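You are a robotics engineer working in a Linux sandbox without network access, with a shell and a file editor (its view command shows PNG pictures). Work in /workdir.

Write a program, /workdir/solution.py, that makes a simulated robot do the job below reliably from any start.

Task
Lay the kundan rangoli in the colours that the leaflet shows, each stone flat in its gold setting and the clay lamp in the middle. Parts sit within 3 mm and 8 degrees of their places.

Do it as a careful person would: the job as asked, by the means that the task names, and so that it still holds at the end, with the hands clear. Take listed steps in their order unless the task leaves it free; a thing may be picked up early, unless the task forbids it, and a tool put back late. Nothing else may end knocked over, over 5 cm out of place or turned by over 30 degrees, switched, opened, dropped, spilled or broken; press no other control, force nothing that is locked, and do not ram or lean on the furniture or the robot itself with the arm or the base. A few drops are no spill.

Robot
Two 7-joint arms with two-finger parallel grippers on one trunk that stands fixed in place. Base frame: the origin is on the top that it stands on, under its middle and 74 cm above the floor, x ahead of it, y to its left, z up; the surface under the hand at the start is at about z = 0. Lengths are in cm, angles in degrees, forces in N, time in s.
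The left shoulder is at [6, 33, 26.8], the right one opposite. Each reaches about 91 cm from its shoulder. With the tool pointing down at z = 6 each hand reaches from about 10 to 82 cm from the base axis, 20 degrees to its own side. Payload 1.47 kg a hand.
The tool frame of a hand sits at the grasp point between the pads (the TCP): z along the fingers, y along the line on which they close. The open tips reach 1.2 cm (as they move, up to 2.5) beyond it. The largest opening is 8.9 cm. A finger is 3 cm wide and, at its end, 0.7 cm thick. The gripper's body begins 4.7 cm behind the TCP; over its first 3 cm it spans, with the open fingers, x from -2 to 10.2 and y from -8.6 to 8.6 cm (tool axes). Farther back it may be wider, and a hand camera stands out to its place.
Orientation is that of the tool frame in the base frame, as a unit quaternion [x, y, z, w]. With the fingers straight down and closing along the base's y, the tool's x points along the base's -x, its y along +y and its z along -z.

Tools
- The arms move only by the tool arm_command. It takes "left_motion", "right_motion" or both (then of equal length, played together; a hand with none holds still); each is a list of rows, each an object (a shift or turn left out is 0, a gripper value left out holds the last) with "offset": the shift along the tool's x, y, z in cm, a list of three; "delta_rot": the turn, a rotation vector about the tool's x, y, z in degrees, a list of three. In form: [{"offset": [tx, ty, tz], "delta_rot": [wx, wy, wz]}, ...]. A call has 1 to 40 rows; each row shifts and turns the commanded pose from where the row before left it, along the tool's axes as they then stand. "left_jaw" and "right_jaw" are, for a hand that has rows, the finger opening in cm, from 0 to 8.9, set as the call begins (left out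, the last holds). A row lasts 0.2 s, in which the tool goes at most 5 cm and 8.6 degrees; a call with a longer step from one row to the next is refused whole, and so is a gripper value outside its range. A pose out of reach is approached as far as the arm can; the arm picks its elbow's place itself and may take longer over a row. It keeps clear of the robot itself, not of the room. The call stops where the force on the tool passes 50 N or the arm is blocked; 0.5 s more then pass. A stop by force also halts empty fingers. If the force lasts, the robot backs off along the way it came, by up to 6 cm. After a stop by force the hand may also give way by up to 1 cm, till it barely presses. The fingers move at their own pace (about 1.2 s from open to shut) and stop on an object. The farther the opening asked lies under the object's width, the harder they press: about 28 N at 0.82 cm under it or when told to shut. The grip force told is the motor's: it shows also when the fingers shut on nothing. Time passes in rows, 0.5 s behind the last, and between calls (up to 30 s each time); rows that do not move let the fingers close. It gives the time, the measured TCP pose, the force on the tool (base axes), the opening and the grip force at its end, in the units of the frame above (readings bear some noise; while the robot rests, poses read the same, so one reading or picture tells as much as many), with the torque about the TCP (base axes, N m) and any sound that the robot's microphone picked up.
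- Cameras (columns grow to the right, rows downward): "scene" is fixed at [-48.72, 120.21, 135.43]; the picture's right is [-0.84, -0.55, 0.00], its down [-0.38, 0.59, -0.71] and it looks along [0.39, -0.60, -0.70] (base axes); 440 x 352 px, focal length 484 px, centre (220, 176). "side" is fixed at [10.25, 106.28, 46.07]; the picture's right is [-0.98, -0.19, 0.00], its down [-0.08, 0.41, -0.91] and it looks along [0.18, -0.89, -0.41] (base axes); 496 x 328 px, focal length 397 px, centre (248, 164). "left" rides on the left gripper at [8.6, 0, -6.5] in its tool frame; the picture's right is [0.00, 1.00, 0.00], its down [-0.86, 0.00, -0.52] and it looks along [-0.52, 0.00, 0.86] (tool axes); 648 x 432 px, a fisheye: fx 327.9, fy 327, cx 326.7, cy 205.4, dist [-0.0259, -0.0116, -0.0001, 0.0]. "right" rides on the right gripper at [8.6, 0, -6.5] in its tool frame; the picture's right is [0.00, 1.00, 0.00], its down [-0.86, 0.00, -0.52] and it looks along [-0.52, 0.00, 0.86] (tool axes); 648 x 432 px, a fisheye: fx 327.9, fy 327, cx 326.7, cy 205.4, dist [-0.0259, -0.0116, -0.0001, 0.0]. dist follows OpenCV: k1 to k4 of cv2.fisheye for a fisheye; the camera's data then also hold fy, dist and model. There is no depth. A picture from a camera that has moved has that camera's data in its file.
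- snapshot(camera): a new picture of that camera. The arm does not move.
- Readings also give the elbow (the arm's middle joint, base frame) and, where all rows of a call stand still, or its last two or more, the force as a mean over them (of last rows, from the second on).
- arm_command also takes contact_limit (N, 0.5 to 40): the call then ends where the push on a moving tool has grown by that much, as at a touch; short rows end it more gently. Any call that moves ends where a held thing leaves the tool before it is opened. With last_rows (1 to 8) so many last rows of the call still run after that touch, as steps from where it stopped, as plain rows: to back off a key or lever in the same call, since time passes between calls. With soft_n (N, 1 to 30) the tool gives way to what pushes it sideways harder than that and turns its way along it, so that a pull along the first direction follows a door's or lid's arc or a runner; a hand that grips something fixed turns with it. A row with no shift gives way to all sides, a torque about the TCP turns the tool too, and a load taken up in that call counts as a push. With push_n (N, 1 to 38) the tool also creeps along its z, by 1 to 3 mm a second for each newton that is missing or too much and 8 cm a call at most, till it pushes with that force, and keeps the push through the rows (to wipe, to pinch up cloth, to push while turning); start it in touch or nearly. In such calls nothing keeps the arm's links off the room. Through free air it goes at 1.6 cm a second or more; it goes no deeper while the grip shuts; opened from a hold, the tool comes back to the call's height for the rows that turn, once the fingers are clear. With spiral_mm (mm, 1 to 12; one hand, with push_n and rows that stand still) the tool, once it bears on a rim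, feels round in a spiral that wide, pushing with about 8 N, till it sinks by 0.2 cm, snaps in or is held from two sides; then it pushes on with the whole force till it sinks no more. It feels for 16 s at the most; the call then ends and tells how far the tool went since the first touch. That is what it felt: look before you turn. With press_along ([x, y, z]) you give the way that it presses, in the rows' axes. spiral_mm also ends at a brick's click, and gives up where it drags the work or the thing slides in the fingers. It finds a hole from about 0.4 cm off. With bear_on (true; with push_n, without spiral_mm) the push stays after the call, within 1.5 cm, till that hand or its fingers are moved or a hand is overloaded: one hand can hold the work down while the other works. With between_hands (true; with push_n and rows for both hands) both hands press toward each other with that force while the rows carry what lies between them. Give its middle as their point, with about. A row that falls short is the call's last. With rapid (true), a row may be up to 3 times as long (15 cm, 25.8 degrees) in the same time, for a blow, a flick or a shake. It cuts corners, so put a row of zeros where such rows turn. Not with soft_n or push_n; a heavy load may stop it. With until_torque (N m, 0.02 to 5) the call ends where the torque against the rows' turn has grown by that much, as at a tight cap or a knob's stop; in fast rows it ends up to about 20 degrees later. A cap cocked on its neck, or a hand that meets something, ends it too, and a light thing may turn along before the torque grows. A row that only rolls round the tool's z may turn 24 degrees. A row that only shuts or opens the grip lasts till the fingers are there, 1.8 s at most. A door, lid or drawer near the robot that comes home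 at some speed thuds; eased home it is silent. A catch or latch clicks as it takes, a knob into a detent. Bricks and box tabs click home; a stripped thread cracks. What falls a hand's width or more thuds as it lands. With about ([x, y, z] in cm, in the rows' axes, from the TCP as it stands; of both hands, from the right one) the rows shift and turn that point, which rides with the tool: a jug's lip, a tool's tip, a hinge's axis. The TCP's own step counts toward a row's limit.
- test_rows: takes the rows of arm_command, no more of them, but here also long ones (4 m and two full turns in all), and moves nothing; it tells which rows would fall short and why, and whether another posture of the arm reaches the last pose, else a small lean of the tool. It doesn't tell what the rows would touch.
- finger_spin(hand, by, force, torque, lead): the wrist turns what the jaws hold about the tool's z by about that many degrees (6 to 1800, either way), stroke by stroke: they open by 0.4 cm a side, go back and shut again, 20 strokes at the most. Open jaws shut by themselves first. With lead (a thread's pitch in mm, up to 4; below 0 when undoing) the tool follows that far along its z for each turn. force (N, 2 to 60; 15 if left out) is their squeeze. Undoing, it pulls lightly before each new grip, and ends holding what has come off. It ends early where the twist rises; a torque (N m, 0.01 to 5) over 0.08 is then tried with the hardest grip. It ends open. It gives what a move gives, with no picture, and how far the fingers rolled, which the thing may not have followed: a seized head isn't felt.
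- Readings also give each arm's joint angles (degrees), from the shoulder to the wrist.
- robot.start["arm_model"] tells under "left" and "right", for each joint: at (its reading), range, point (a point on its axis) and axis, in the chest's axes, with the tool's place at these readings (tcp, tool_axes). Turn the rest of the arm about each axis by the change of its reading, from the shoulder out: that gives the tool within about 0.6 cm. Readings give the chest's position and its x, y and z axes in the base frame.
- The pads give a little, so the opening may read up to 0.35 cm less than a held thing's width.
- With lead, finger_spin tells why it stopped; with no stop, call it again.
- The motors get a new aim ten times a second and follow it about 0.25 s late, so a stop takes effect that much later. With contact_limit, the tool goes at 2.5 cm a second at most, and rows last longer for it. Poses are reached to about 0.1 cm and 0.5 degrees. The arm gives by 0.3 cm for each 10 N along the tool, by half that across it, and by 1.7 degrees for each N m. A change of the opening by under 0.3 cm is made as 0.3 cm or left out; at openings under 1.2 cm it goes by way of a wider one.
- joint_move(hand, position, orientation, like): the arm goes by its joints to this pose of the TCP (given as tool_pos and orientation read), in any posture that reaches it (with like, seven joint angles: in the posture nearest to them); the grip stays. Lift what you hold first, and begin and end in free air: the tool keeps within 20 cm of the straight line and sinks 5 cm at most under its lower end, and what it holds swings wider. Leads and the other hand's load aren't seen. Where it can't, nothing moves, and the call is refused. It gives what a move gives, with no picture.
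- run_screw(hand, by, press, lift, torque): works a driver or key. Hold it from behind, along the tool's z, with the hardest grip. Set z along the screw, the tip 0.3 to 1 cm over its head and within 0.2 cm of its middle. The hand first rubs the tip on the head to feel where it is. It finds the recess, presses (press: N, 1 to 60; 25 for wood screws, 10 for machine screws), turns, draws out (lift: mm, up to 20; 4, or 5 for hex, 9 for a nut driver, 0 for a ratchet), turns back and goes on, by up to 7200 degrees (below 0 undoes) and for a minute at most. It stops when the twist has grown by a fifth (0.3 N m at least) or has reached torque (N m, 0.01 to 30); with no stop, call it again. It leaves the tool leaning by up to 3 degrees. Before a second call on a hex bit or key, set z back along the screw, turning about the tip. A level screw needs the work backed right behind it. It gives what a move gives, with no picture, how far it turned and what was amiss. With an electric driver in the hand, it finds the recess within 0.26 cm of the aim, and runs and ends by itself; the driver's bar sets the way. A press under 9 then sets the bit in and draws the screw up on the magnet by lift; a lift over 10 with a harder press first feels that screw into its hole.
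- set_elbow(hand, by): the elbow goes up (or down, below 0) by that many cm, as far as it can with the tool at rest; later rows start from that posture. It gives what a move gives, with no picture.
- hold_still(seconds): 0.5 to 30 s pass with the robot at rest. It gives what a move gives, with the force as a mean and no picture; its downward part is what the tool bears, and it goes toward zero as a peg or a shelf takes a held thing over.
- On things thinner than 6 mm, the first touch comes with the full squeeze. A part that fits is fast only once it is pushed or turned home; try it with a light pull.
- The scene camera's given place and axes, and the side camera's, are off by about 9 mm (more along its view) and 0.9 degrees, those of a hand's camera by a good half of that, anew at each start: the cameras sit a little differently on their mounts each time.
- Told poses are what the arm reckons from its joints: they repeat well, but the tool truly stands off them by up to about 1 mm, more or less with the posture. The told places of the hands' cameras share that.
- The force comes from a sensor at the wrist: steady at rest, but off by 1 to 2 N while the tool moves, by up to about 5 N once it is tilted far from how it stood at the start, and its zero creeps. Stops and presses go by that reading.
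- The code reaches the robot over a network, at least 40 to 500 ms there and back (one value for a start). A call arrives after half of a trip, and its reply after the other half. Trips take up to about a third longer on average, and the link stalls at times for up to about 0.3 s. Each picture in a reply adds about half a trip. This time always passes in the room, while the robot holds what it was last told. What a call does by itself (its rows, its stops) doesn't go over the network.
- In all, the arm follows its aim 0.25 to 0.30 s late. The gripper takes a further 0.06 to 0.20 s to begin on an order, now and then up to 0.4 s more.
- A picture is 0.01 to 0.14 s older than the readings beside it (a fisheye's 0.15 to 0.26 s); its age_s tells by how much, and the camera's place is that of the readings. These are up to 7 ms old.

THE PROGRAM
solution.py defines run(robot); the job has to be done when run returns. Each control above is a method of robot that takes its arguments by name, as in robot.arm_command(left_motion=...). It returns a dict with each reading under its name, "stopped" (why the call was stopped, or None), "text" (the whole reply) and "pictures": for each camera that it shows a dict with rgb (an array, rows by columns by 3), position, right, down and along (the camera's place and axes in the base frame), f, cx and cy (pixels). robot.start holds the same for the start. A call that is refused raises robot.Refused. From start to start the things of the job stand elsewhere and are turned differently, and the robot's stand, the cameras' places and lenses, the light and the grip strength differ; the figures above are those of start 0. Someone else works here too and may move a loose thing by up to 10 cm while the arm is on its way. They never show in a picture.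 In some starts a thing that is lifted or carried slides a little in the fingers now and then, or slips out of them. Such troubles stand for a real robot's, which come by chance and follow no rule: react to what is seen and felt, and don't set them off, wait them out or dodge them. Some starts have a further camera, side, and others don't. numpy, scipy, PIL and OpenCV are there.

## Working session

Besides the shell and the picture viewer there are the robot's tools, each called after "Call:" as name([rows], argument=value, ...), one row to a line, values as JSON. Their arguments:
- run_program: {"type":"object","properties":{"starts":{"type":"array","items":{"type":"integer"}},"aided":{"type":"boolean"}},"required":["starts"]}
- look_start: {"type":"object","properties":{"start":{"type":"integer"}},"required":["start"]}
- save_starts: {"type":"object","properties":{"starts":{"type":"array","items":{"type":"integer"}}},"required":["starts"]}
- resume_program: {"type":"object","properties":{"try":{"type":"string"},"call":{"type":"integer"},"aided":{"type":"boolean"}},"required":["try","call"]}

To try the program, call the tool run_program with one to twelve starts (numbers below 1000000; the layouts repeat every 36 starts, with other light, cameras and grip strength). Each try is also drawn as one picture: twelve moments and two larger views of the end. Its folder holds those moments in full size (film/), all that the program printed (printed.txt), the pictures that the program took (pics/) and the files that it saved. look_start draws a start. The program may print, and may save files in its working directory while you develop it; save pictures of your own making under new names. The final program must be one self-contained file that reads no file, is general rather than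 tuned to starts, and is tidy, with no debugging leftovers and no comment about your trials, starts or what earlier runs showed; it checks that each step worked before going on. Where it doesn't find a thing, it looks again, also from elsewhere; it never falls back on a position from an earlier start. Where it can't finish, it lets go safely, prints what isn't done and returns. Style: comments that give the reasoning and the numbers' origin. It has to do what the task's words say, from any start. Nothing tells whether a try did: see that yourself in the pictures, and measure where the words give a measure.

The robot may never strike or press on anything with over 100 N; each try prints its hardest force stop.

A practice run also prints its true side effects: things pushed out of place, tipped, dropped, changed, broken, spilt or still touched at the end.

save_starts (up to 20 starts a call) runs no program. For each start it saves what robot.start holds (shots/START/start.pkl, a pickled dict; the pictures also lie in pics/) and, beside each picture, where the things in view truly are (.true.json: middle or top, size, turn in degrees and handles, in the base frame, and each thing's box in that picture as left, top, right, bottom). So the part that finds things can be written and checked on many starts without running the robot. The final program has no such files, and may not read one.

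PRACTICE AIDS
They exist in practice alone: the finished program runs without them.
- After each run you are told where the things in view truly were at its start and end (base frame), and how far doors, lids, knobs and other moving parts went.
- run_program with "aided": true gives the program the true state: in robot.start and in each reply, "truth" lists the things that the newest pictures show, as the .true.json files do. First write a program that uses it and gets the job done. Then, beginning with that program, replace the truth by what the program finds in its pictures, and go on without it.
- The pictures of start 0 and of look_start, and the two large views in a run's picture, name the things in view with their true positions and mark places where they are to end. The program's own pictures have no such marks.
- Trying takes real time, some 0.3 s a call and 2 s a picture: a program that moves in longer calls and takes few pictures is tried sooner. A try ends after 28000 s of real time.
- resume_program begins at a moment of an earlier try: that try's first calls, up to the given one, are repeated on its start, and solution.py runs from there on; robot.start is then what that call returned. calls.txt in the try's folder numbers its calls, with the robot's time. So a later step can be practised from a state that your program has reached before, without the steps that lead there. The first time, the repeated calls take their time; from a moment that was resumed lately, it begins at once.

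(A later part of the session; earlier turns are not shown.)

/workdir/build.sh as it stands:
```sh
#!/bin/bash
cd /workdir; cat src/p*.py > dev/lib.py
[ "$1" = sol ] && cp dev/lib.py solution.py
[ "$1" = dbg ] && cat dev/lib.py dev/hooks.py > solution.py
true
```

```bash
cd /workdir && ./build.sh sol && awk 'length>120' solution.py | wc -l && cp solution.py tmp/solution_ctx12_d.py && diff tmp/solution_ctx12_c.py solution.py | head -70; python3 - <<'E'
done={s%36 for s in (432,434,437,440,449,452,456,457,458,464,465,466)}
print([504+l for l in range(36) if l not in done])
E
```

```text
0
1535c1535
<     downs = -(LEANS @ held)[:, 2, :3]
---
>     poses = LEANS @ held
1537c1537
<     off = np.degrees(np.arccos(np.clip((faces @ downs.T).max(0), -1, 1)))
---
>     off = np.degrees(np.arccos(np.clip((faces @ -poses[:, 2, :3].T).max(0), -1, 1)))
1539,1541c1539,1545
<     costs = np.minimum.reduce([off[0] + np.maximum(off[0] - 20, 0) + 10 * np.maximum(off[0] - 46, 0),
<                                220 + 2 * slant + 8 * np.maximum(slant - 20, 0) + off[2:].min(0), 450 + 3 * off[1]])
<     # The part has to touch down before the hand does, with room left for the fingers to open.
---
>     foot = carry(poses, shape.corners)[..., 2].min(-1)
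>     # With its middle over 1.9 cm high, as on its tip, a drop gathers enough speed to tumble over.
>     tumble = np.maximum(centre_of(shape, poses)[:, 2] - foot - 1.9, 0)
>     costs = np.minimum.reduce([off[0] + np.maximum(off[0] - 20, 0) + 10 * np.maximum(off[0] - 46, 0) + 200 * tumble,
>                                240 + 2 * slant + 8 * np.maximum(slant - 20, 0) + off[2:].min(0), 470 + 3 * off[1]])
>     # The part has to touch down before the hand does. As they open, the fingers may press on the
>     # mat by 2 mm, which is about 10 N.
1543,1546c1547,1550
<     lowest = np.minimum(carry(LEANS, finger_points(grip.width + RELEASE))[..., 2].min(-1),
<                         (carry(LEANS, body[:, :3])[..., 2] - body[:, 3]).min(-1) - 0.5)
<     lead = lowest - carry(LEANS @ held, shape.corners)[..., 2].min(-1)
<     costs += 0.25 * np.abs(PITCHES) + 0.6 * np.abs(ROLLS) + 200 * np.maximum(0.25 - lead, 0)
---
>     lead = np.minimum(carry(LEANS, finger_points(grip.width + RELEASE))[..., 2].min(-1),
>                       (carry(LEANS, body[:, :3])[..., 2] - body[:, 3]).min(-1) - 0.5) - foot
>     costs += (0.25 * np.abs(PITCHES) + 0.6 * np.abs(ROLLS)
>               + 60 * np.maximum(0.25 - lead, 0) + 400 * np.maximum(-0.2 - lead, 0))
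2083,2084c2087,2088
<         """Whether a view shows a laid part's outline level and within 2.5 mm and 6 degrees of its
<         setting; the task allows 3 mm and 8 degrees."""
---
>         """Whether a view shows a laid part's outline level and within 2 mm and 4.5 degrees of its
>         setting. That leaves the view's own error within the task's 3 mm and 8 degrees."""
2090,2091c2094,2095
<         return score > 0.45 and np.linalg.norm(pose[:3, 3] - seat[:3, 3]) < 0.25 and (
<             part.shape is LAMP or angle_of(inverse(seat) @ pose) < 6)
---
>         return score > 0.45 and np.linalg.norm(pose[:3, 3] - seat[:3, 3]) < 0.2 and (
>             part.shape is LAMP or angle_of(inverse(seat) @ pose) < 4.5)
[505, 507, 508, 510, 511, 513, 514, 515, 516, 517, 518, 519, 520, 522, 523, 525, 526, 527, 531, 532, 533, 534, 535, 539]
```

Call:
run_program(starts=[505,507,508,510,511,513,514,515,516,517,518,519], aided=false)

```text
start 505: the program ran to its end; ended at 911 s after 443 calls; force stops 0; side effects: none; picture: runs/045_start505/film.png
truly, at the start (base frame, cm): drop stone middle [36.4, -38.9, 1.0], turned -153.0 degrees; drop stone middle [29.8, 57.2, 1.0], turned -156.0 degrees; drop stone middle [20.9, -35.8, 1.5], turned -80.0 degrees; drop stone middle [15.6, 22.5, 1.0], turned -57.0 degrees; drop stone middle [26.7, 26.4, 1.9], turned 121.0 degrees; drop stone middle [19.2, 50.1, 1.4], turned 117.0 degrees; diamond stone middle [48.5, -30.7, 1.9], turned -103.0 degrees; diamond stone middle [27.1, -21.2, 1.9], turned -57.0 degrees; diamond stone middle [13.4, -17.5, 1.0], turned -145.0 degrees; diamond stone middle [49.2, 43.0, 1.9], turned -15.0 degrees; diamond stone middle [50.3, 37.2, 1.9], turned 158.0 degrees;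 diamond stone middle [33.5, -21.8, 1.9], turned -125.0 degrees; octagon stone middle [14.2, -1.1, 1.0], turned -73.0 degrees; octagon stone middle [36.6, -30.6, 1.9], turned 132.0 degrees; octagon stone middle [32.9, 26.0, 1.9], turned 159.0 degrees; octagon stone middle [46.3, 25.5, 1.9], turned -134.0 degrees
truly, at the end (base frame, cm): drop stone middle [34.5, 0.0, 2.8], turned -90.0 degrees; drop stone middle [28.5, 3.5, 2.8], turned -150.0 degrees; drop stone middle [28.5, 10.5, 2.8], turned 150.0 degrees; drop stone middle [40.5, 3.6, 2.8], turned -30.0 degrees; drop stone middle [40.5, 10.5, 2.8], turned 30.0 degrees; drop stone middle [34.5, 14.0, 2.8], turned 90.0 degrees; diamond stone middle [39.9, -2.3, 2.8], turned -60.0 degrees; diamond stone middle [29.1, 16.3, 2.8], turned -60.0 degrees; diamond stone middle [23.8, 7.1, 2.8], turned -180.0 degrees; diamond stone middle [45.3, 7.0, 2.8], turned -180.0 degrees; diamond stone middle [39.9, 16.3, 2.8], turned -120.0 degrees; diamond stone middle [29.1, -2.3, 2.8], turned 60.0 degrees; octagon stone middle [34.5, -5.3, 2.8], turned -135.0 degrees; octagon stone middle [23.8, 0.8, 2.8], turned -150.0 degrees; octagon stone middle [45.1, 13.2, 2.8], turned -15.0 degrees; octagon stone middle [34.5, 19.3, 2.8], turned 45.0 degrees

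start 507: the program ran to its end; ended at 1105 s after 532 calls; force stops 0; side effects: none; picture: runs/045_start507/film.png
truly, at the start (base frame, cm): drop stone middle [40.4, -28.5, 1.9], turned -74.0 degrees; drop stone middle [23.9, 19.4, 1.9], turned 130.0 degrees; drop stone middle [6.7, -20.5, 1.0], turned 177.0 degrees; drop stone middle [19.7, 28.3, 1.9], turned 177.0 degrees; drop stone middle [41.5, 16.8, 1.9], turned -155.0 degrees; drop stone middle [9.7, 13.9, 1.0], turned 59.0 degrees; diamond stone middle [10.6, -11.1, 1.0], turned 99.0 degrees; diamond stone middle [33.4, -37.2, 1.9], turned 81.0 degrees; diamond stone middle [47.7, -27.2, 1.9], turned -137.0 degrees; diamond stone middle [33.2, 39.1, 1.5], turned -165.0 degrees; diamond stone middle [50.2, 27.7, 1.9], turned 102.0 degrees; diamond stone middle [49.3, -33.9, 1.9], turned -88.0 degrees; octagon stone middle [16.8, -26.1, 1.3], turned 80.0 degrees; octagon stone middle [21.8, -48.3, 1.0], turned 12.0 degrees; octagon stone middle [39.4, 42.8, 1.0], turned 129.0 degrees; octagon stone middle [45.6, 36.4, 1.9], turned -116.0 degrees
truly, at the end (base frame, cm): drop stone middle [34.6, -9.9, 2.8], turned -90.0 degrees; drop stone middle [28.5, -6.5, 2.8], turned -150.0 degrees; drop stone middle [28.5, 0.4, 2.8], turned 150.0 degrees; drop stone middle [34.5, 3.9, 2.8], turned 90.0 degrees; drop stone middle [40.5, 0.5, 2.8], turned 30.0 degrees; drop stone middle [40.6, -6.4, 2.8], turned -30.0 degrees; diamond stone middle [23.8, -3.0, 2.8], turned -180.0 degrees; diamond stone middle [29.2, -12.2, 2.8], turned -119.0 degrees; diamond stone middle [39.9, -12.3, 2.8], turned -60.0 degrees; diamond stone middle [29.2, 6.3, 2.8], turned -60.0 degrees; diamond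 stone middle [39.8, 6.2, 2.8], turned 59.0 degrees; diamond stone middle [45.2, -3.0, 2.8], turned 0.0 degrees; octagon stone middle [34.5, -15.3, 2.8], turned 91.0 degrees; octagon stone middle [45.2, -9.2, 2.8], turned 15.0 degrees; octagon stone middle [45.2, 3.2, 2.8], turned -61.0 degrees; octagon stone middle [23.9, -9.2, 2.8], turned 165.0 degrees
Setback: the fingers did not get down to the red drop
Setback: the red drop is no longer where it was
Setback: the orange diamond stands on the rim

start 508: the program ran to its end; ended at 1309 s after 639 calls; force stops 0; side effects: none; picture: runs/045_start508/film.png
truly, at the start (base frame, cm): drop stone middle [46.6, -12.1, 1.9], turned -158.0 degrees; drop stone middle [34.3, 46.5, 1.9], turned -20.0 degrees; drop stone middle [4.0, -17.0, 1.0], turned -64.0 degrees; drop stone middle [23.4, 28.9, 1.9], turned -86.0 degrees; drop stone middle [11.2, 20.5, 1.0], turned -135.0 degrees; drop stone middle [39.0, 27.2, 1.9], turned -82.0 degrees; diamond stone middle [43.3, -19.3, 1.9], turned -4.0 degrees; diamond stone middle [23.5, -14.7, 1.9], turned -34.0 degrees; diamond stone middle [23.8, -32.9, 1.9], turned 112.0 degrees; diamond stone middle [48.9, 46.4, 1.9], turned -66.0 degrees; diamond stone middle [45.7, 29.1, 1.9], turned 63.0 degrees; diamond stone middle [53.4, -18.1, 1.3], turned -69.0 degrees; octagon stone middle [29.1, -40.6, 1.0], turned -115.0 degrees; octagon stone middle [12.2, -6.4, 1.0], turned -40.0 degrees; octagon stone middle [24.4, 39.6, 1.9], turned -179.0 degrees; octagon stone middle [50.4, 36.1, 1.9], turned 141.0 degrees
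truly, at the end (base frame, cm): drop stone middle [28.5, 10.5, 2.8], turned 150.0 degrees; drop stone middle [34.5, 14.0, 2.8], turned 90.0 degrees; drop stone middle [34.5, 0.1, 2.8], turned -90.0 degrees; drop stone middle [40.5, 3.5, 2.8], turned -31.0 degrees; drop stone middle [40.5, 10.5, 2.8], turned 30.0 degrees; drop stone middle [28.5, 3.6, 2.8], turned -151.0 degrees; diamond stone middle [39.8, -2.3, 2.8], turned -60.0 degrees; diamond stone middle [29.2, -2.3, 2.8], turned 60.0 degrees; diamond stone middle [23.8, 7.0, 2.8], turned -180.0 degrees; diamond stone middle [45.2, 7.0, 2.8], turned 180.0 degrees; diamond stone middle [39.9, 16.3, 2.8], turned 60.0 degrees; diamond stone middle [29.2, 16.3, 2.8], turned -61.0 degrees; octagon stone middle [23.9, 13.2, 2.8], turned 60.0 degrees; octagon stone middle [23.8, 0.9, 2.8], turned -15.0 degrees; octagon stone middle [45.2, 13.2, 2.8], turned 29.0 degrees; octagon stone middle [45.2, 0.8, 2.8], turned 104.0 degrees
Setback: the red drop stands on the rim
Setback: the arm did not arrive: stopped (left hand): the held thing left the tool; the commanded pose is now the measured one
Setback: the red drop is not in the fingers
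Setback: the green drop has moved in the fingers
Setback: the orange diamond is not in the fingers
Setback: the blue diamond stands on the rim
Setback: the arm did not arrive: stopped (right hand): the held thing left the tool; the commanded pose is now the measured one
Setback: the orange diamond is not in the fingers
Setback: the yellow octagon stands on the rim

start 510: the program ran to its end; ended at 965 s after 481 calls; force stops 0; side effects: none; picture: runs/045_start510/film.png
truly, at the start (base frame, cm): drop stone middle [27.8, -48.6, 1.0], turned -166.0 degrees; drop stone middle [43.1, 29.7, 1.9], turned 107.0 degrees; drop stone middle [35.1, -25.6, 1.9], turned -64.0 degrees; drop stone middle [36.5, 39.3, 1.5], turned 176.0 degrees; drop stone middle [36.0, 32.9, 1.9], turned -153.0 degrees; drop stone middle [30.7, 18.8, 1.9], turned -28.0 degrees; diamond stone middle [43.4, -45.3, 1.4], turned 6.0 degrees; diamond stone middle [19.6, -45.9, 1.4], turned -127.0 degrees; diamond stone middle [20.2, -28.6, 1.9], turned 86.0 degrees; diamond stone middle [25.1, 30.4, 1.9], turned 107.0 degrees; diamond stone middle [6.7, 12.0, 1.0], turned -44.0 degrees; diamond stone middle [37.6, -38.8, 1.9], turned -101.0 degrees; octagon stone middle [7.2, -13.4, 1.0], turned -109.0 degrees; octagon stone middle [14.5, -27.9, 1.9], turned -30.0 degrees; octagon stone middle [44.1, 17.1, 1.9], turned 78.0 degrees; octagon stone middle [30.1, 45.0, 1.0], turned -121.0 degrees
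truly, at the end (base frame, cm): drop stone middle [29.5, -10.0, 2.8], turned -90.0 degrees; drop stone middle [35.5, -6.5, 2.8], turned -31.0 degrees; drop stone middle [35.5, 0.5, 2.8], turned 30.0 degrees; drop stone middle [23.5, -6.4, 2.8], turned -150.0 degrees; drop stone middle [23.5, 0.5, 2.8], turned 150.0 degrees; drop stone middle [29.5, 3.9, 2.8], turned 90.0 degrees; diamond stone middle [34.8, 6.3, 2.8], turned -121.0 degrees; diamond stone middle [40.2, -3.0, 2.8], turned -180.0 degrees; diamond stone middle [34.9, -12.3, 2.8], turned 120.0 degrees; diamond stone middle [24.1, -12.3, 2.8], turned -120.0 degrees; diamond stone middle [18.8, -3.0, 2.8], turned 180.0 degrees; diamond stone middle [24.2, 6.2, 2.8], turned -60.0 degrees; octagon stone middle [18.9, 3.1, 2.8], turned 150.0 degrees; octagon stone middle [40.2, -9.2, 2.8], turned -120.0 degrees; octagon stone middle [40.1, 3.1, 2.8], turned 30.0 degrees; octagon stone middle [18.8, -9.2, 2.8], turned -15.0 degrees
Setback: the red drop stands on the rim

start 511: the program ran to its end; ended at 1168 s after 574 calls; force stops 0; side effects: none; picture: runs/045_start511/film.png
truly, at the start (base frame, cm): drop stone middle [50.5, -22.5, 1.9], turned -124.0 degrees; drop stone middle [48.3, 46.3, 1.9], turned -155.0 degrees; drop stone middle [39.0, -40.0, 1.0], turned 162.0 degrees; drop stone middle [38.0, 50.0, 1.0], turned -138.0 degrees; drop stone middle [12.6, 0.8, 1.0], turned -179.0 degrees; drop stone middle [27.8, 42.7, 1.9], turned 170.0 degrees; diamond stone middle [9.7, -8.5, 1.0], turned -71.0 degrees; diamond stone middle [49.0, -29.6, 1.9], turned 76.0 degrees; diamond stone middle [16.4, -29.2, 1.0], turned -143.0 degrees; diamond stone middle [20.6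, 35.6, 1.9], turned 99.0 degrees; diamond stone middle [46.1, 32.5, 1.9], turned -152.0 degrees; diamond stone middle [31.6, -41.0, 1.0], turned -65.0 degrees; octagon stone middle [36.5, -13.0, 1.9], turned -5.0 degrees; octagon stone middle [41.4, -31.5, 1.9], turned -4.0 degrees; octagon stone middle [31.6, 54.0, 1.0], turned -25.0 degrees; octagon stone middle [15.6, 24.5, 1.0], turned 150.0 degrees
truly, at the end (base frame, cm): drop stone middle [34.5, 0.1, 2.8], turned -90.0 degrees; drop stone middle [40.5, 3.5, 2.8], turned -30.0 degrees; drop stone middle [40.5, 10.5, 2.8], turned 30.0 degrees; drop stone middle [28.5, 3.5, 2.8], turned -150.0 degrees; drop stone middle [28.4, 10.5, 2.8], turned 150.0 degrees; drop stone middle [34.5, 13.9, 2.8], turned 90.0 degrees; diamond stone middle [39.9, -2.3, 2.8], turned -60.0 degrees; diamond stone middle [29.2, -2.3, 2.8], turned 60.0 degrees; diamond stone middle [23.8, 6.9, 2.8], turned 0.0 degrees; diamond stone middle [29.1, 16.2, 2.8], turned 120.0 degrees; diamond stone middle [39.9, 16.2, 2.8], turned -120.0 degrees; diamond stone middle [45.2, 7.0, 2.8], turned 0.0 degrees; octagon stone middle [34.5, -5.3, 2.8], turned -45.0 degrees; octagon stone middle [23.8, 0.8, 2.8], turned 120.0 degrees; octagon stone middle [45.2, 13.2, 2.8], turned 166.0 degrees; octagon stone middle [45.1, 0.9, 2.8], turned 105.0 degrees
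Setback: the red drop stands on the rim
Setback: the red drop is not in the fingers
Setback: the blue diamond is no longer where it was
Setback: the green drop stands on the rim
Setback: the green drop is not in the fingers
Setback: the arm did not arrive: stopped (left hand): the held thing left the tool; the commanded pose is now the measured one
Setback: the red drop has moved in the fingers
Setback: the fingers did not get down to the blue diamond
Setback: the blue diamond is no longer where it was
Setback: the arm did not arrive: stopped (right hand): the held thing left the tool; the commanded pose is now the measured one
Setback: the yellow octagon is not in the fingers
Setback: the blue diamond is no longer where it was

start 513: the program ran to its end; ended at 1550 s after 659 calls; force stops 0; side effects: none; picture: runs/045_start513/film.png
truly, at the start (base frame, cm): drop stone middle [44.6, -13.0, 1.9], turned -158.0 degrees; drop stone middle [25.3, 28.8, 1.9], turned 56.0 degrees; drop stone middle [31.7, -39.6, 1.0], turned -113.0 degrees; drop stone middle [33.1, 26.2, 1.9], turned 78.0 degrees; drop stone middle [47.6, 33.6, 1.9], turned -124.0 degrees; drop stone middle [12.3, 22.7, 1.0], turned -150.0 degrees; diamond stone middle [7.1, -10.9, 1.0], turned 80.0 degrees; diamond stone middle [53.1, -26.3, 1.3], turned 113.0 degrees; diamond stone middle [54.3, -20.0, 1.0], turned 89.0 degrees; diamond stone middle [19.6, 39.4, 1.9], turned -32.0 degrees; diamond stone middle [28.5, 43.7, 1.9], turned 79.0 degrees; diamond stone middle [40.5, -20.0, 1.9], turned -44.0 degrees; octagon stone middle [14.3, -17.7, 1.0], turned -177.0 degrees; octagon stone middle [34.2, -15.6, 1.9], turned 92.0 degrees; octagon stone middle [48.4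, 47.8, 1.9], turned -19.0 degrees; octagon stone middle [40.7, 43.6, 1.9], turned -5.0 degrees
truly, at the end (base frame, cm): drop stone middle [28.5, 10.5, 2.8], turned 150.0 degrees; drop stone middle [40.5, 3.5, 2.8], turned -30.0 degrees; drop stone middle [34.5, 0.1, 2.8], turned -90.0 degrees; drop stone middle [34.5, 13.9, 2.8], turned 90.0 degrees; drop stone middle [40.5, 10.5, 2.8], turned 30.0 degrees; drop stone middle [28.5, 3.5, 2.8], turned -150.0 degrees; diamond stone middle [39.8, -2.3, 2.8], turned 120.0 degrees; diamond stone middle [29.2, -2.2, 2.8], turned -120.0 degrees; diamond stone middle [23.8, 7.0, 2.8], turned -180.0 degrees; diamond stone middle [29.2, 16.2, 2.8], turned -60.0 degrees; diamond stone middle [39.8, 16.3, 2.8], turned 60.0 degrees; diamond stone middle [45.2, 7.0, 2.8], turned 0.0 degrees; octagon stone middle [23.9, 13.2, 2.8], turned -120.0 degrees; octagon stone middle [23.8, 0.8, 2.8], turned -15.0 degrees; octagon stone middle [45.2, 13.2, 2.8], turned 165.0 degrees; octagon stone middle [45.1, 0.8, 2.8], turned 105.0 degrees
Setback: the fingers did not get down to the green drop
Setback: the fingers did not get down to the green drop
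Setback: the fingers did not get down to the green drop
Setback: the orange diamond is not in the fingers
Setback: the orange diamond stands on the rim
Setback: the arm did not arrive: stopped (right hand): the held thing left the tool; the commanded pose is now the measured one
Setback: the orange diamond is not in the fingers
Setback: the blue diamond stands on the rim
Setback: the yellow octagon has moved in the fingers
Setback: the pink octagon stands on the rim

start 514: the program ran to its end; ended at 961 s after 480 calls; force stops 0; side effects: none; picture: runs/045_start514/film.png
truly, at the start (base frame, cm): drop stone middle [47.7, -16.2, 1.9], turned 114.0 degrees; drop stone middle [18.1, 34.2, 1.6], turned -71.0 degrees; drop stone middle [33.6, -19.4, 1.9], turned -105.0 degrees; drop stone middle [37.8, 37.1, 1.9], turned 94.0 degrees; drop stone middle [17.0, 52.8, 1.0], turned -81.0 degrees; drop stone middle [37.1, 54.8, 1.0], turned 84.0 degrees; diamond stone middle [48.3, -25.7, 1.9], turned 78.0 degrees; diamond stone middle [27.0, -13.3, 1.9], turned -70.0 degrees; diamond stone middle [25.8, -39.7, 1.0], turned 78.0 degrees; diamond stone middle [37.8, 27.6, 1.9], turned 0.0 degrees; diamond stone middle [46.3, 25.6, 1.9], turned 163.0 degrees; diamond stone middle [17.9, -14.4, 1.6], turned -162.0 degrees; octagon stone middle [30.3, -28.9, 1.9], turned 146.0 degrees; octagon stone middle [8.3, -12.4, 1.0], turned -155.0 degrees; octagon stone middle [12.9, 23.3, 1.0], turned -99.0 degrees; octagon stone middle [45.6, 31.7, 1.9], turned -43.0 degrees
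truly, at the end (base frame, cm): drop stone middle [34.6, 0.1, 2.8], turned -90.0 degrees; drop stone middle [40.5, 3.5, 2.8], turned -30.0 degrees; drop stone middle [28.5, 10.4, 2.8], turned 150.0 degrees; drop stone middle [34.5, 14.0, 2.8], turned 90.0 degrees; drop stone middle [40.6, 10.5, 2.8], turned 30.0 degrees; drop stone middle [28.5, 3.5, 2.8], turned -150.0 degrees; diamond stone middle [39.9, -2.2, 2.8], turned 121.0 degrees; diamond stone middle [29.2, -2.2, 2.8], turned 60.0 degrees; diamond stone middle [23.7, 7.0, 2.8], turned 180.0 degrees; diamond stone middle [29.2, 16.3, 2.8], turned -60.0 degrees; diamond stone middle [39.8, 16.2, 2.8], turned 61.0 degrees; diamond stone middle [45.3, 7.0, 2.8], turned -180.0 degrees; octagon stone middle [23.9, 13.1, 2.8], turned 150.0 degrees; octagon stone middle [23.9, 0.9, 2.8], turned -150.0 degrees; octagon stone middle [45.1, 13.2, 2.8], turned 120.0 degrees; octagon stone middle [34.5, 19.3, 2.8], turned -90.0 degrees
Setback: the red drop stands on the rim

start 515: the program ran to its end; ended at 1248 s after 545 calls; force stops 0; side effects: none; picture: runs/045_start515/film.png
truly, at the start (base frame, cm): drop stone middle [36.2, -19.2, 1.9], turned -106.0 degrees; drop stone middle [25.2, 30.6, 1.9], turned -70.0 degrees; drop stone middle [28.5, -40.2, 1.0], turned -150.0 degrees; drop stone middle [32.2, 52.4, 1.0], turned -117.0 degrees; drop stone middle [7.3, 18.8, 1.0], turned -157.0 degrees; drop stone middle [15.2, 19.3, 1.0], turned -9.0 degrees; diamond stone middle [43.8, -23.2, 1.9], turned 57.0 degrees; diamond stone middle [8.7, -16.7, 1.0], turned -127.0 degrees; diamond stone middle [34.7, -32.3, 1.9], turned 176.0 degrees; diamond stone middle [48.3, 40.7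, 1.9], turned -175.0 degrees; diamond stone middle [42.6, 30.5, 1.9], turned 65.0 degrees; diamond stone middle [52.8, -28.3, 1.3], turned 81.0 degrees; octagon stone middle [22.7, -17.5, 1.9], turned 3.0 degrees; octagon stone middle [13.6, -5.5, 1.0], turned -179.0 degrees; octagon stone middle [39.5, 42.3, 1.9], turned -142.0 degrees; octagon stone middle [43.9, 50.0, 1.3], turned 6.0 degrees
truly, at the end (base frame, cm): drop stone middle [28.5, 10.5, 2.8], turned 150.0 degrees; drop stone middle [34.5, 13.9, 2.8], turned 90.0 degrees; drop stone middle [34.5, 0.0, 2.8], turned -90.0 degrees; drop stone middle [28.5, 3.5, 2.8], turned -150.0 degrees; drop stone middle [40.6, 10.5, 2.8], turned 30.0 degrees; drop stone middle [40.6, 3.5, 2.8], turned -31.0 degrees; diamond stone middle [39.8, -2.2, 2.8], turned -60.0 degrees; diamond stone middle [29.2, 16.3, 2.8], turned -60.0 degrees; diamond stone middle [23.8, 7.1, 2.8], turned 0.0 degrees; diamond stone middle [45.2, 7.0, 2.8], turned 0.0 degrees; diamond stone middle [39.8, 16.2, 2.8], turned 60.0 degrees; diamond stone middle [29.2, -2.3, 2.8], turned -120.0 degrees; octagon stone middle [23.8, 13.1, 2.8], turned 105.0 degrees; octagon stone middle [23.8, 0.8, 2.8], turned -105.0 degrees; octagon stone middle [45.1, 13.2, 2.8], turned 120.0 degrees; octagon stone middle [34.5, 19.3, 2.8], turned 0.0 degrees
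Setback: the clay lamp has moved in the fingers
Setback: the red drop is not where it was measured
Setback: the blue diamond stands on the rim

start 516: the program ran to its end; ended at 1062 s after 497 calls; force stops 0; side effects: none; picture: runs/045_start516/film.png
truly, at the start (base frame, cm): drop stone middle [39.0, -28.9, 1.9], turned 110.0 degrees; drop stone middle [48.9, 47.2, 1.9], turned -91.0 degrees; drop stone middle [24.5, -29.7, 1.9], turned 131.0 degrees; drop stone middle [12.0, 17.9, 1.0], turned -114.0 degrees; drop stone middle [35.3, 57.0, 1.0], turned -26.0 degrees; drop stone middle [31.0, 33.0, 1.9], turned -97.0 degrees; diamond stone middle [39.7, -16.1, 1.9], turned -83.0 degrees; diamond stone middle [16.4, -17.8, 1.3], turned -106.0 degrees; diamond stone middle [38.8, -40.8, 1.0], turned -4.0 degrees; diamond stone middle [17.7, 48.7, 1.4], turned 177.0 degrees; diamond stone middle [23.3, 37.9, 1.9], turned -15.0 degrees; diamond stone middle [8.7, -5.4, 1.0], turned 4.0 degrees; octagon stone middle [33.7, -14.5, 1.9], turned 104.0 degrees; octagon stone middle [28.1, -40.2, 1.0], turned 61.0 degrees; octagon stone middle [34.1, 41.3, 1.9], turned 67.0 degrees; octagon stone middle [29.4, 50.1, 1.3], turned -179.0 degrees
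truly, at the end (base frame, cm): drop stone middle [34.5, 0.1, 2.8], turned -90.0 degrees; drop stone middle [40.5, 3.5, 2.8], turned -30.0 degrees; drop stone middle [40.5, 10.5, 2.8], turned 30.0 degrees; drop stone middle [28.4, 3.5, 2.8], turned -150.0 degrees; drop stone middle [28.4, 10.5, 2.8], turned 150.0 degrees; drop stone middle [34.5, 14.0, 2.8], turned 90.0 degrees; diamond stone middle [39.8, -2.2, 2.8], turned -60.0 degrees; diamond stone middle [45.2, 7.0, 2.8], turned 180.0 degrees; diamond stone middle [23.8, 7.0, 2.8], turned 0.0 degrees; diamond stone middle [29.2, 16.3, 2.8], turned 120.0 degrees; diamond stone middle [39.9, 16.3, 2.8], turned 59.0 degrees; diamond stone middle [29.1, -2.3, 2.8], turned 60.0 degrees; octagon stone middle [23.8, 13.1, 2.8], turned -165.0 degrees; octagon stone middle [45.1, 0.9, 2.8], turned 15.0 degrees; octagon stone middle [45.2, 13.2, 2.8], turned -105.0 degrees; octagon stone middle [23.9, 0.8, 2.8], turned -105.0 degrees
Setback: the red drop stands on the rim

start 517: the program ran to its end; ended at 1170 s after 552 calls; force stops 0; side effects: none; picture: runs/045_start517/film.png
truly, at the start (base frame, cm): drop stone middle [18.1, -6.3, 1.7], turned -8.0 degrees; drop stone middle [51.5, 38.6, 1.8], turned -130.0 degrees; drop stone middle [26.0, -37.6, 1.0], turned -58.0 degrees; drop stone middle [41.2, 38.2, 1.9], turned 18.0 degrees; drop stone middle [21.6, 38.5, 1.9], turned 74.0 degrees; drop stone middle [13.4, 51.6, 1.0], turned -140.0 degrees; diamond stone middle [10.2, -21.6, 1.0], turned 44.0 degrees; diamond stone middle [13.8, 4.2, 1.0], turned -102.0 degrees; diamond stone middle [50.8, -16.1, 1.9], turned -97.0 degrees; diamond stone middle [36.2, 31.7, 1.9],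 turned -70.0 degrees; diamond stone middle [45.5, 46.0, 1.9], turned 32.0 degrees; diamond stone middle [43.4, -31.8, 1.3], turned -159.0 degrees; octagon stone middle [28.3, -22.1, 1.9], turned 101.0 degrees; octagon stone middle [7.5, -12.5, 1.0], turned -19.0 degrees; octagon stone middle [27.4, 58.4, 1.0], turned 15.0 degrees; octagon stone middle [37.5, 59.7, 1.0], turned 7.0 degrees
truly, at the end (base frame, cm): drop stone middle [34.5, 5.1, 2.8], turned -90.0 degrees; drop stone middle [34.5, 19.0, 2.8], turned 90.0 degrees; drop stone middle [28.5, 15.4, 2.8], turned 150.0 degrees; drop stone middle [40.5, 8.5, 2.8], turned -30.0 degrees; drop stone middle [40.5, 15.5, 2.8], turned 30.0 degrees; drop stone middle [28.4, 8.5, 2.8], turned -150.0 degrees; diamond stone middle [23.8, 12.0, 2.8], turned 180.0 degrees; diamond stone middle [29.1, 2.7, 2.8], turned -120.0 degrees; diamond stone middle [39.8, 2.7, 2.8], turned -60.0 degrees; diamond stone middle [45.1, 12.0, 2.8], turned 0.0 degrees; diamond stone middle [39.8, 21.3, 2.8], turned 60.0 degrees; diamond stone middle [29.1, 21.3, 2.8], turned -60.0 degrees; octagon stone middle [23.9, 18.1, 2.8], turned 105.0 degrees; octagon stone middle [23.9, 5.9, 2.8], turned -60.0 degrees; octagon stone middle [45.2, 18.2, 2.8], turned 120.0 degrees; octagon stone middle [45.1, 5.9, 2.8], turned 60.0 degrees
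Setback: the red drop is not in the fingers
Setback: the red drop stands on the rim
Setback: the red drop has moved in the fingers
Setback: the arm did not arrive: stopped (left hand): the held thing left the tool; the commanded pose is now the measured one
Setback: the blue diamond is not in the fingers
Setback: the blue diamond has moved in the fingers

start 518: the program ran to its end; ended at 1066 s after 540 calls; force stops 0; side effects: none; picture: runs/045_start518/film.png
truly, at the start (base frame, cm): drop stone middle [27.0, -39.7, 1.0], turned 82.0 degrees; drop stone middle [7.4, 20.1, 1.0], turned -83.0 degrees; drop stone middle [24.3, -31.2, 1.9], turned -147.0 degrees; drop stone middle [26.3, 46.7, 1.9], turned 95.0 degrees; drop stone middle [40.4, 27.8, 1.9], turned -95.0 degrees; drop stone middle [48.1, 46.1, 1.9], turned -87.0 degrees; diamond stone middle [54.4, -17.8, 1.0], turned -87.0 degrees; diamond stone middle [42.8, -23.8, 1.9], turned 39.0 degrees; diamond stone middle [7.7, -10.6, 1.0], turned 133.0 degrees; diamond stone middle [49.0, 34.4, 1.9], turned 115.0 degrees; diamond stone middle [48.9, 25.5, 1.9], turned 72.0 degrees; diamond stone middle [48.6, -24.9, 1.9], turned 96.0 degrees; octagon stone middle [42.3, -16.1, 1.9], turned 33.0 degrees; octagon stone middle [49.2, -38.2, 1.0], turned 127.0 degrees; octagon stone middle [35.4, 33.8, 1.9], turned -159.0 degrees; octagon stone middle [32.2, 55.1, 1.0], turned 81.0 degrees
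truly, at the end (base frame, cm): drop stone middle [34.5, 0.0, 2.8], turned -90.0 degrees; drop stone middle [34.4, 14.0, 2.8], turned 90.0 degrees; drop stone middle [40.5, 10.5, 2.8], turned 29.0 degrees; drop stone middle [28.4, 3.5, 2.8], turned -150.0 degrees; drop stone middle [28.4, 10.5, 2.8], turned 150.0 degrees; drop stone middle [40.5, 3.5, 2.8], turned -29.0 degrees; diamond stone middle [39.8, -2.3, 2.8], turned -60.0 degrees; diamond stone middle [29.1, -2.3, 2.8], turned 60.0 degrees; diamond stone middle [23.8, 7.0, 2.8], turned -180.0 degrees; diamond stone middle [29.1, 16.3, 2.8], turned -60.0 degrees; diamond stone middle [39.8, 16.3, 2.8], turned 60.0 degrees; diamond stone middle [45.2, 7.0, 2.8], turned 180.0 degrees; octagon stone middle [34.5, -5.2, 2.8], turned 90.0 degrees; octagon stone middle [23.8, 0.8, 2.8], turned 75.0 degrees; octagon stone middle [45.1, 13.1, 2.8], turned 76.0 degrees; octagon stone middle [45.2, 0.9, 2.8], turned -120.0 degrees
Setback: the red drop stands on the rim
Setback: the red drop has moved in the fingers
Setback: the green drop stands on the rim
Setback: the arm did not arrive: stopped (left hand): the held thing left the tool; the commanded pose is now the measured one
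Setback: the green drop is not in the fingers
Setback: the arm did not arrive: stopped (left hand): the held thing left the tool; the commanded pose is now the measured one
Setback: the orange diamond is not in the fingers

start 519: the program ran to its end; ended at 941 s after 472 calls; force stops 0; side effects: none; picture: runs/045_start519/film.png
truly, at the start (base frame, cm): drop stone middle [36.9, -42.6, 1.0], turned 133.0 degrees; drop stone middle [40.2, 34.8, 1.9], turned 6.0 degrees; drop stone middle [25.6, -23.0, 1.9], turned 56.0 degrees; drop stone middle [51.7, 32.3, 1.7], turned -131.0 degrees; drop stone middle [22.6, 54.7, 1.0], turned 168.0 degrees; drop stone middle [36.4, 43.1, 1.9], turned 158.0 degrees; diamond stone middle [24.2, -42.8, 1.0], turned -140.0 degrees; diamond stone middle [39.9, -19.9, 1.9], turned 37.0 degrees; diamond stone middle [47.6, -27.5, 1.9], turned -32.0 degrees; diamond stone middle [43.1, 28.4, 1.9], turned 165.0 degrees; diamond stone middle [11.2, 21.0, 1.0], turned 161.0 degrees; diamond stone middle [39.1, -27.3, 1.9], turned -164.0 degrees; octagon stone middle [25.6, -14.3, 1.9], turned -151.0 degrees; octagon stone middle [17.2, -24.3, 1.0], turned -12.0 degrees; octagon stone middle [39.9, 49.2, 1.4], turned 170.0 degrees; octagon stone middle [17.9, 25.6, 1.4], turned -73.0 degrees
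truly, at the end (base frame, cm): drop stone middle [28.5, 10.5, 2.8], turned 150.0 degrees; drop stone middle [34.5, 13.9, 2.8], turned 90.0 degrees; drop stone middle [34.5, 0.0, 2.8], turned -90.0 degrees; drop stone middle [28.5, 3.5, 2.8], turned -150.0 degrees; drop stone middle [40.5, 10.5, 2.8], turned 30.0 degrees; drop stone middle [40.5, 3.6, 2.8], turned -30.0 degrees; diamond stone middle [39.9, 16.3, 2.8], turned 60.0 degrees; diamond stone middle [29.1, -2.3, 2.8], turned 60.0 degrees; diamond stone middle [23.8, 7.0, 2.8], turned 180.0 degrees; diamond stone middle [29.1, 16.3, 2.8], turned 120.0 degrees; diamond stone middle [39.8, -2.3, 2.8], turned -61.0 degrees; diamond stone middle [45.3, 7.0, 2.8], turned 180.0 degrees; octagon stone middle [23.8, 13.2, 2.8], turned -166.0 degrees; octagon stone middle [45.1, 0.9, 2.8], turned 150.0 degrees; octagon stone middle [45.1, 13.2, 2.8], turned 30.0 degrees; octagon stone middle [34.4, 19.3, 2.8], turned -90.0 degrees
```

```bash
cd /workdir && cmp solution.py tmp/solution_ctx12_d.py && cmp solution.py runs/045_start505/solution.py && echo same; cd dev && python3 ends.py 045
```

```text
same
045_start505 492_left.png lamp off 0.06 score 0.92 grey [1.2  1.   0.81] 
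045_start507 586_right.png lamp off 0.04 score 0.98 grey [1.19 1.01 0.8 ] 
045_start508 698_left.png lamp off 0.06 score 0.94 grey [1.22 1.   0.78] 
045_start510 531_right.png lamp off 0.01 score 0.96 grey [1.17 1.01 0.82] 
045_start511 629_left.png lamp off 0.05 score 0.96 grey [1.17 1.02 0.81] 
045_start513 718_left.png lamp off 0.03 score 0.97 grey [1.17 1.01 0.81] 
045_start514 531_left.png lamp off 0.08 score 0.97 grey [1.18 1.   0.82] 
045_start515 600_left.png lamp off 0.03 score 0.98 grey [1.18 1.02 0.8 ] 
045_start516 551_left.png lamp off 0.03 score 0.92 grey [1.15 1.01 0.84] 
045_start517 607_left.png lamp off 0.05 score 0.96 grey [1.17 1.   0.83] 
045_start518 594_left.png lamp off 0.07 score 0.98 grey [1.2 1.  0.8] 
045_start519 522_left.png lamp off 0.05 score 0.97 grey [1.17 1.   0.82] 
```

View /workdir/tmp/ends.png

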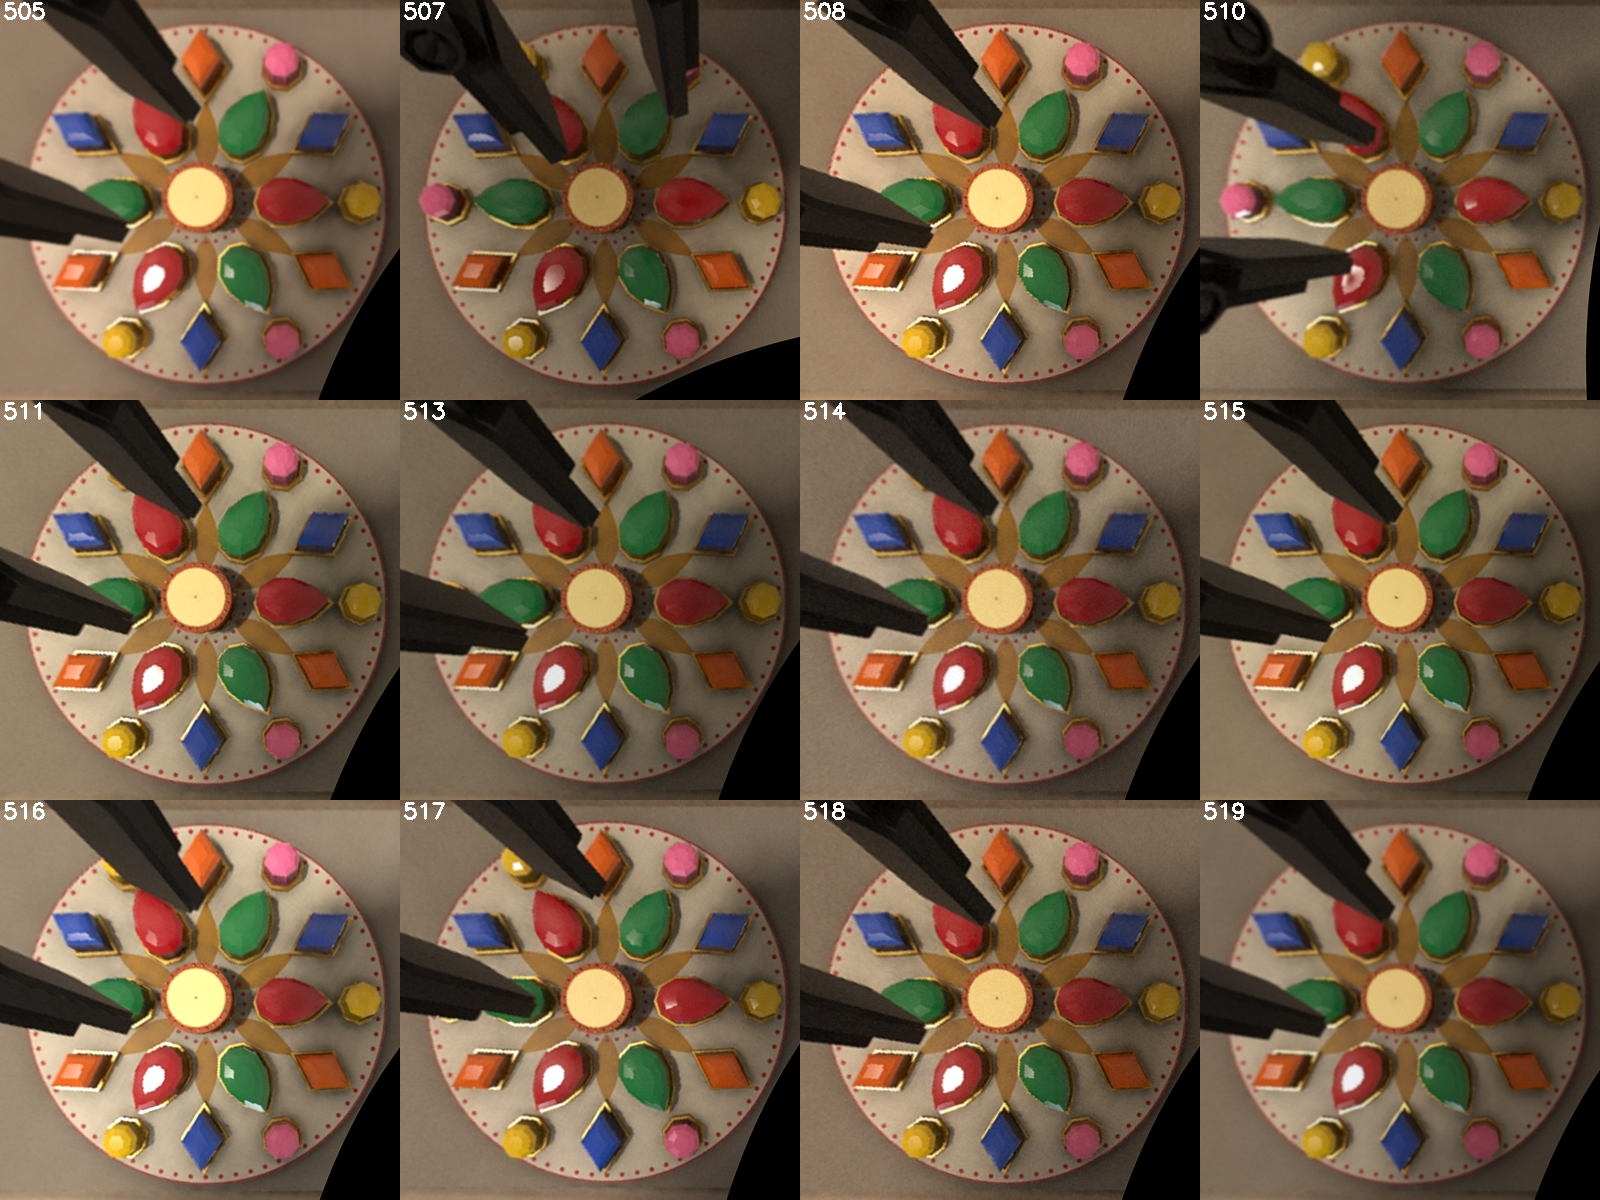

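```bash
cd /workdir; cmp solution.py tmp/solution_ctx12_d.py && echo same; wc -l solution.py; ls; ls -d */045* */*/045* 2>/dev/null; cat dev/ends.py
```

```text
same
2235 solution.py
build.sh
dev
pics
runs
shots
solution.py
src
start0
tmp
tools_view.py
runs/045_start505
runs/045_start507
runs/045_start508
runs/045_start510
runs/045_start511
runs/045_start513
runs/045_start514
runs/045_start515
runs/045_start516
runs/045_start517
runs/045_start518
runs/045_start519
"""montage of the plate at the end (rectified from the last picture that shows it), per start of a run"""
from dv import *
import os,re
def pic(f):
    p=json.load(open(f[:-4]+'.json')); p['rgb']=cv2.imread(f)[...,::-1].copy(); return p
def files(d): return sorted((f for f in glob.glob(d+'/pics/*.png') if '/000_' not in f),key=lambda f:int(f.split('/')[-1].split('_')[0]))
def calib(d):
    fs=files(d); out={}
    for hand in HANDS:
        F=[f for f in fs if hand in f]
        for i in range(0,14):
            L=Lens(); v=View(pic(F[i]),L); pl=find_plate(v)
            if pl is None: continue
            L.grey=mat_colour(v,pl); V=[View(pic(f),L) for f in F[i:i+6]]
            try: pl=calibrate(V,pl)
            except Exception: pl=None
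            if pl is not None: out[hand]=(L,pl); break
    return out
def cached(d):
    f=d+'/cal.pkl'
    if not os.path.exists(f): pickle.dump({h:(L.fix,L.grey,pl) for h,(L,pl) in calib(d).items()},open(f,'wb'))
    out={}
    for h,(fix,grey,pl) in pickle.load(open(f,'rb')).items():
        L=Lens(); L.fix=fix; L.grey=grey; out[h]=(L,pl)
    return out
def hand_of(f): return 'left' if 'left' in f else 'right'
if __name__=='__main__':
    ims=[]
    for d in sorted(glob.glob('/workdir/runs/%s_start*'%sys.argv[1])):
        C=cached(d); best=None
        for f in files(d)[::-1][:12]:
            L,pl=C[hand_of(f)]; v=View(pic(f),L)
            if np.linalg.norm(v.eye[:2]-pl[:2,3])<9 and v.eye[2]>24 and v.holds(v.project(carry(pl,DOTS))).mean()>.9: best=(v,pl,f); break
        if best is None: print('no view',d); continue
        v,pl,f=best; p2=plate_in_view(v,pl); pl=pl if p2 is None else p2
        g=np.linspace(15,-15,400); P=np.stack([*np.meshgrid(g,g,indexing='ij'),np.full((400,400),1.6)],-1)
        im=cv2.remap(v.picture['rgb'],v.project(carry(pl,P)).astype(np.float32),None,cv2.INTER_CUBIC)
        seat=pl.copy(); 
        fits=[]
        def level(T): return (inverse(seat)@T)[2,[0,1,3]]/[.005,.005,.01]
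        T,sc=fit_outline([v],'clay',seat,level,(4,2.5),PLATE_FLOOR)
        cv2.putText(im,d.split('start')[-1],(3,18),0,.7,(255,255,255),2); ims.append(im)
        print(d.split('/')[-1],f.split('/')[-1],'lamp off %.2f score %.2f'%(np.linalg.norm(T[:3,3]-seat[:3,3]),sc),'grey',v.lens.grey, 'notdone' if 'Not done' in open(d+'/printed.txt').read() else '')
    save('ends.png',grid(ims,4))
```

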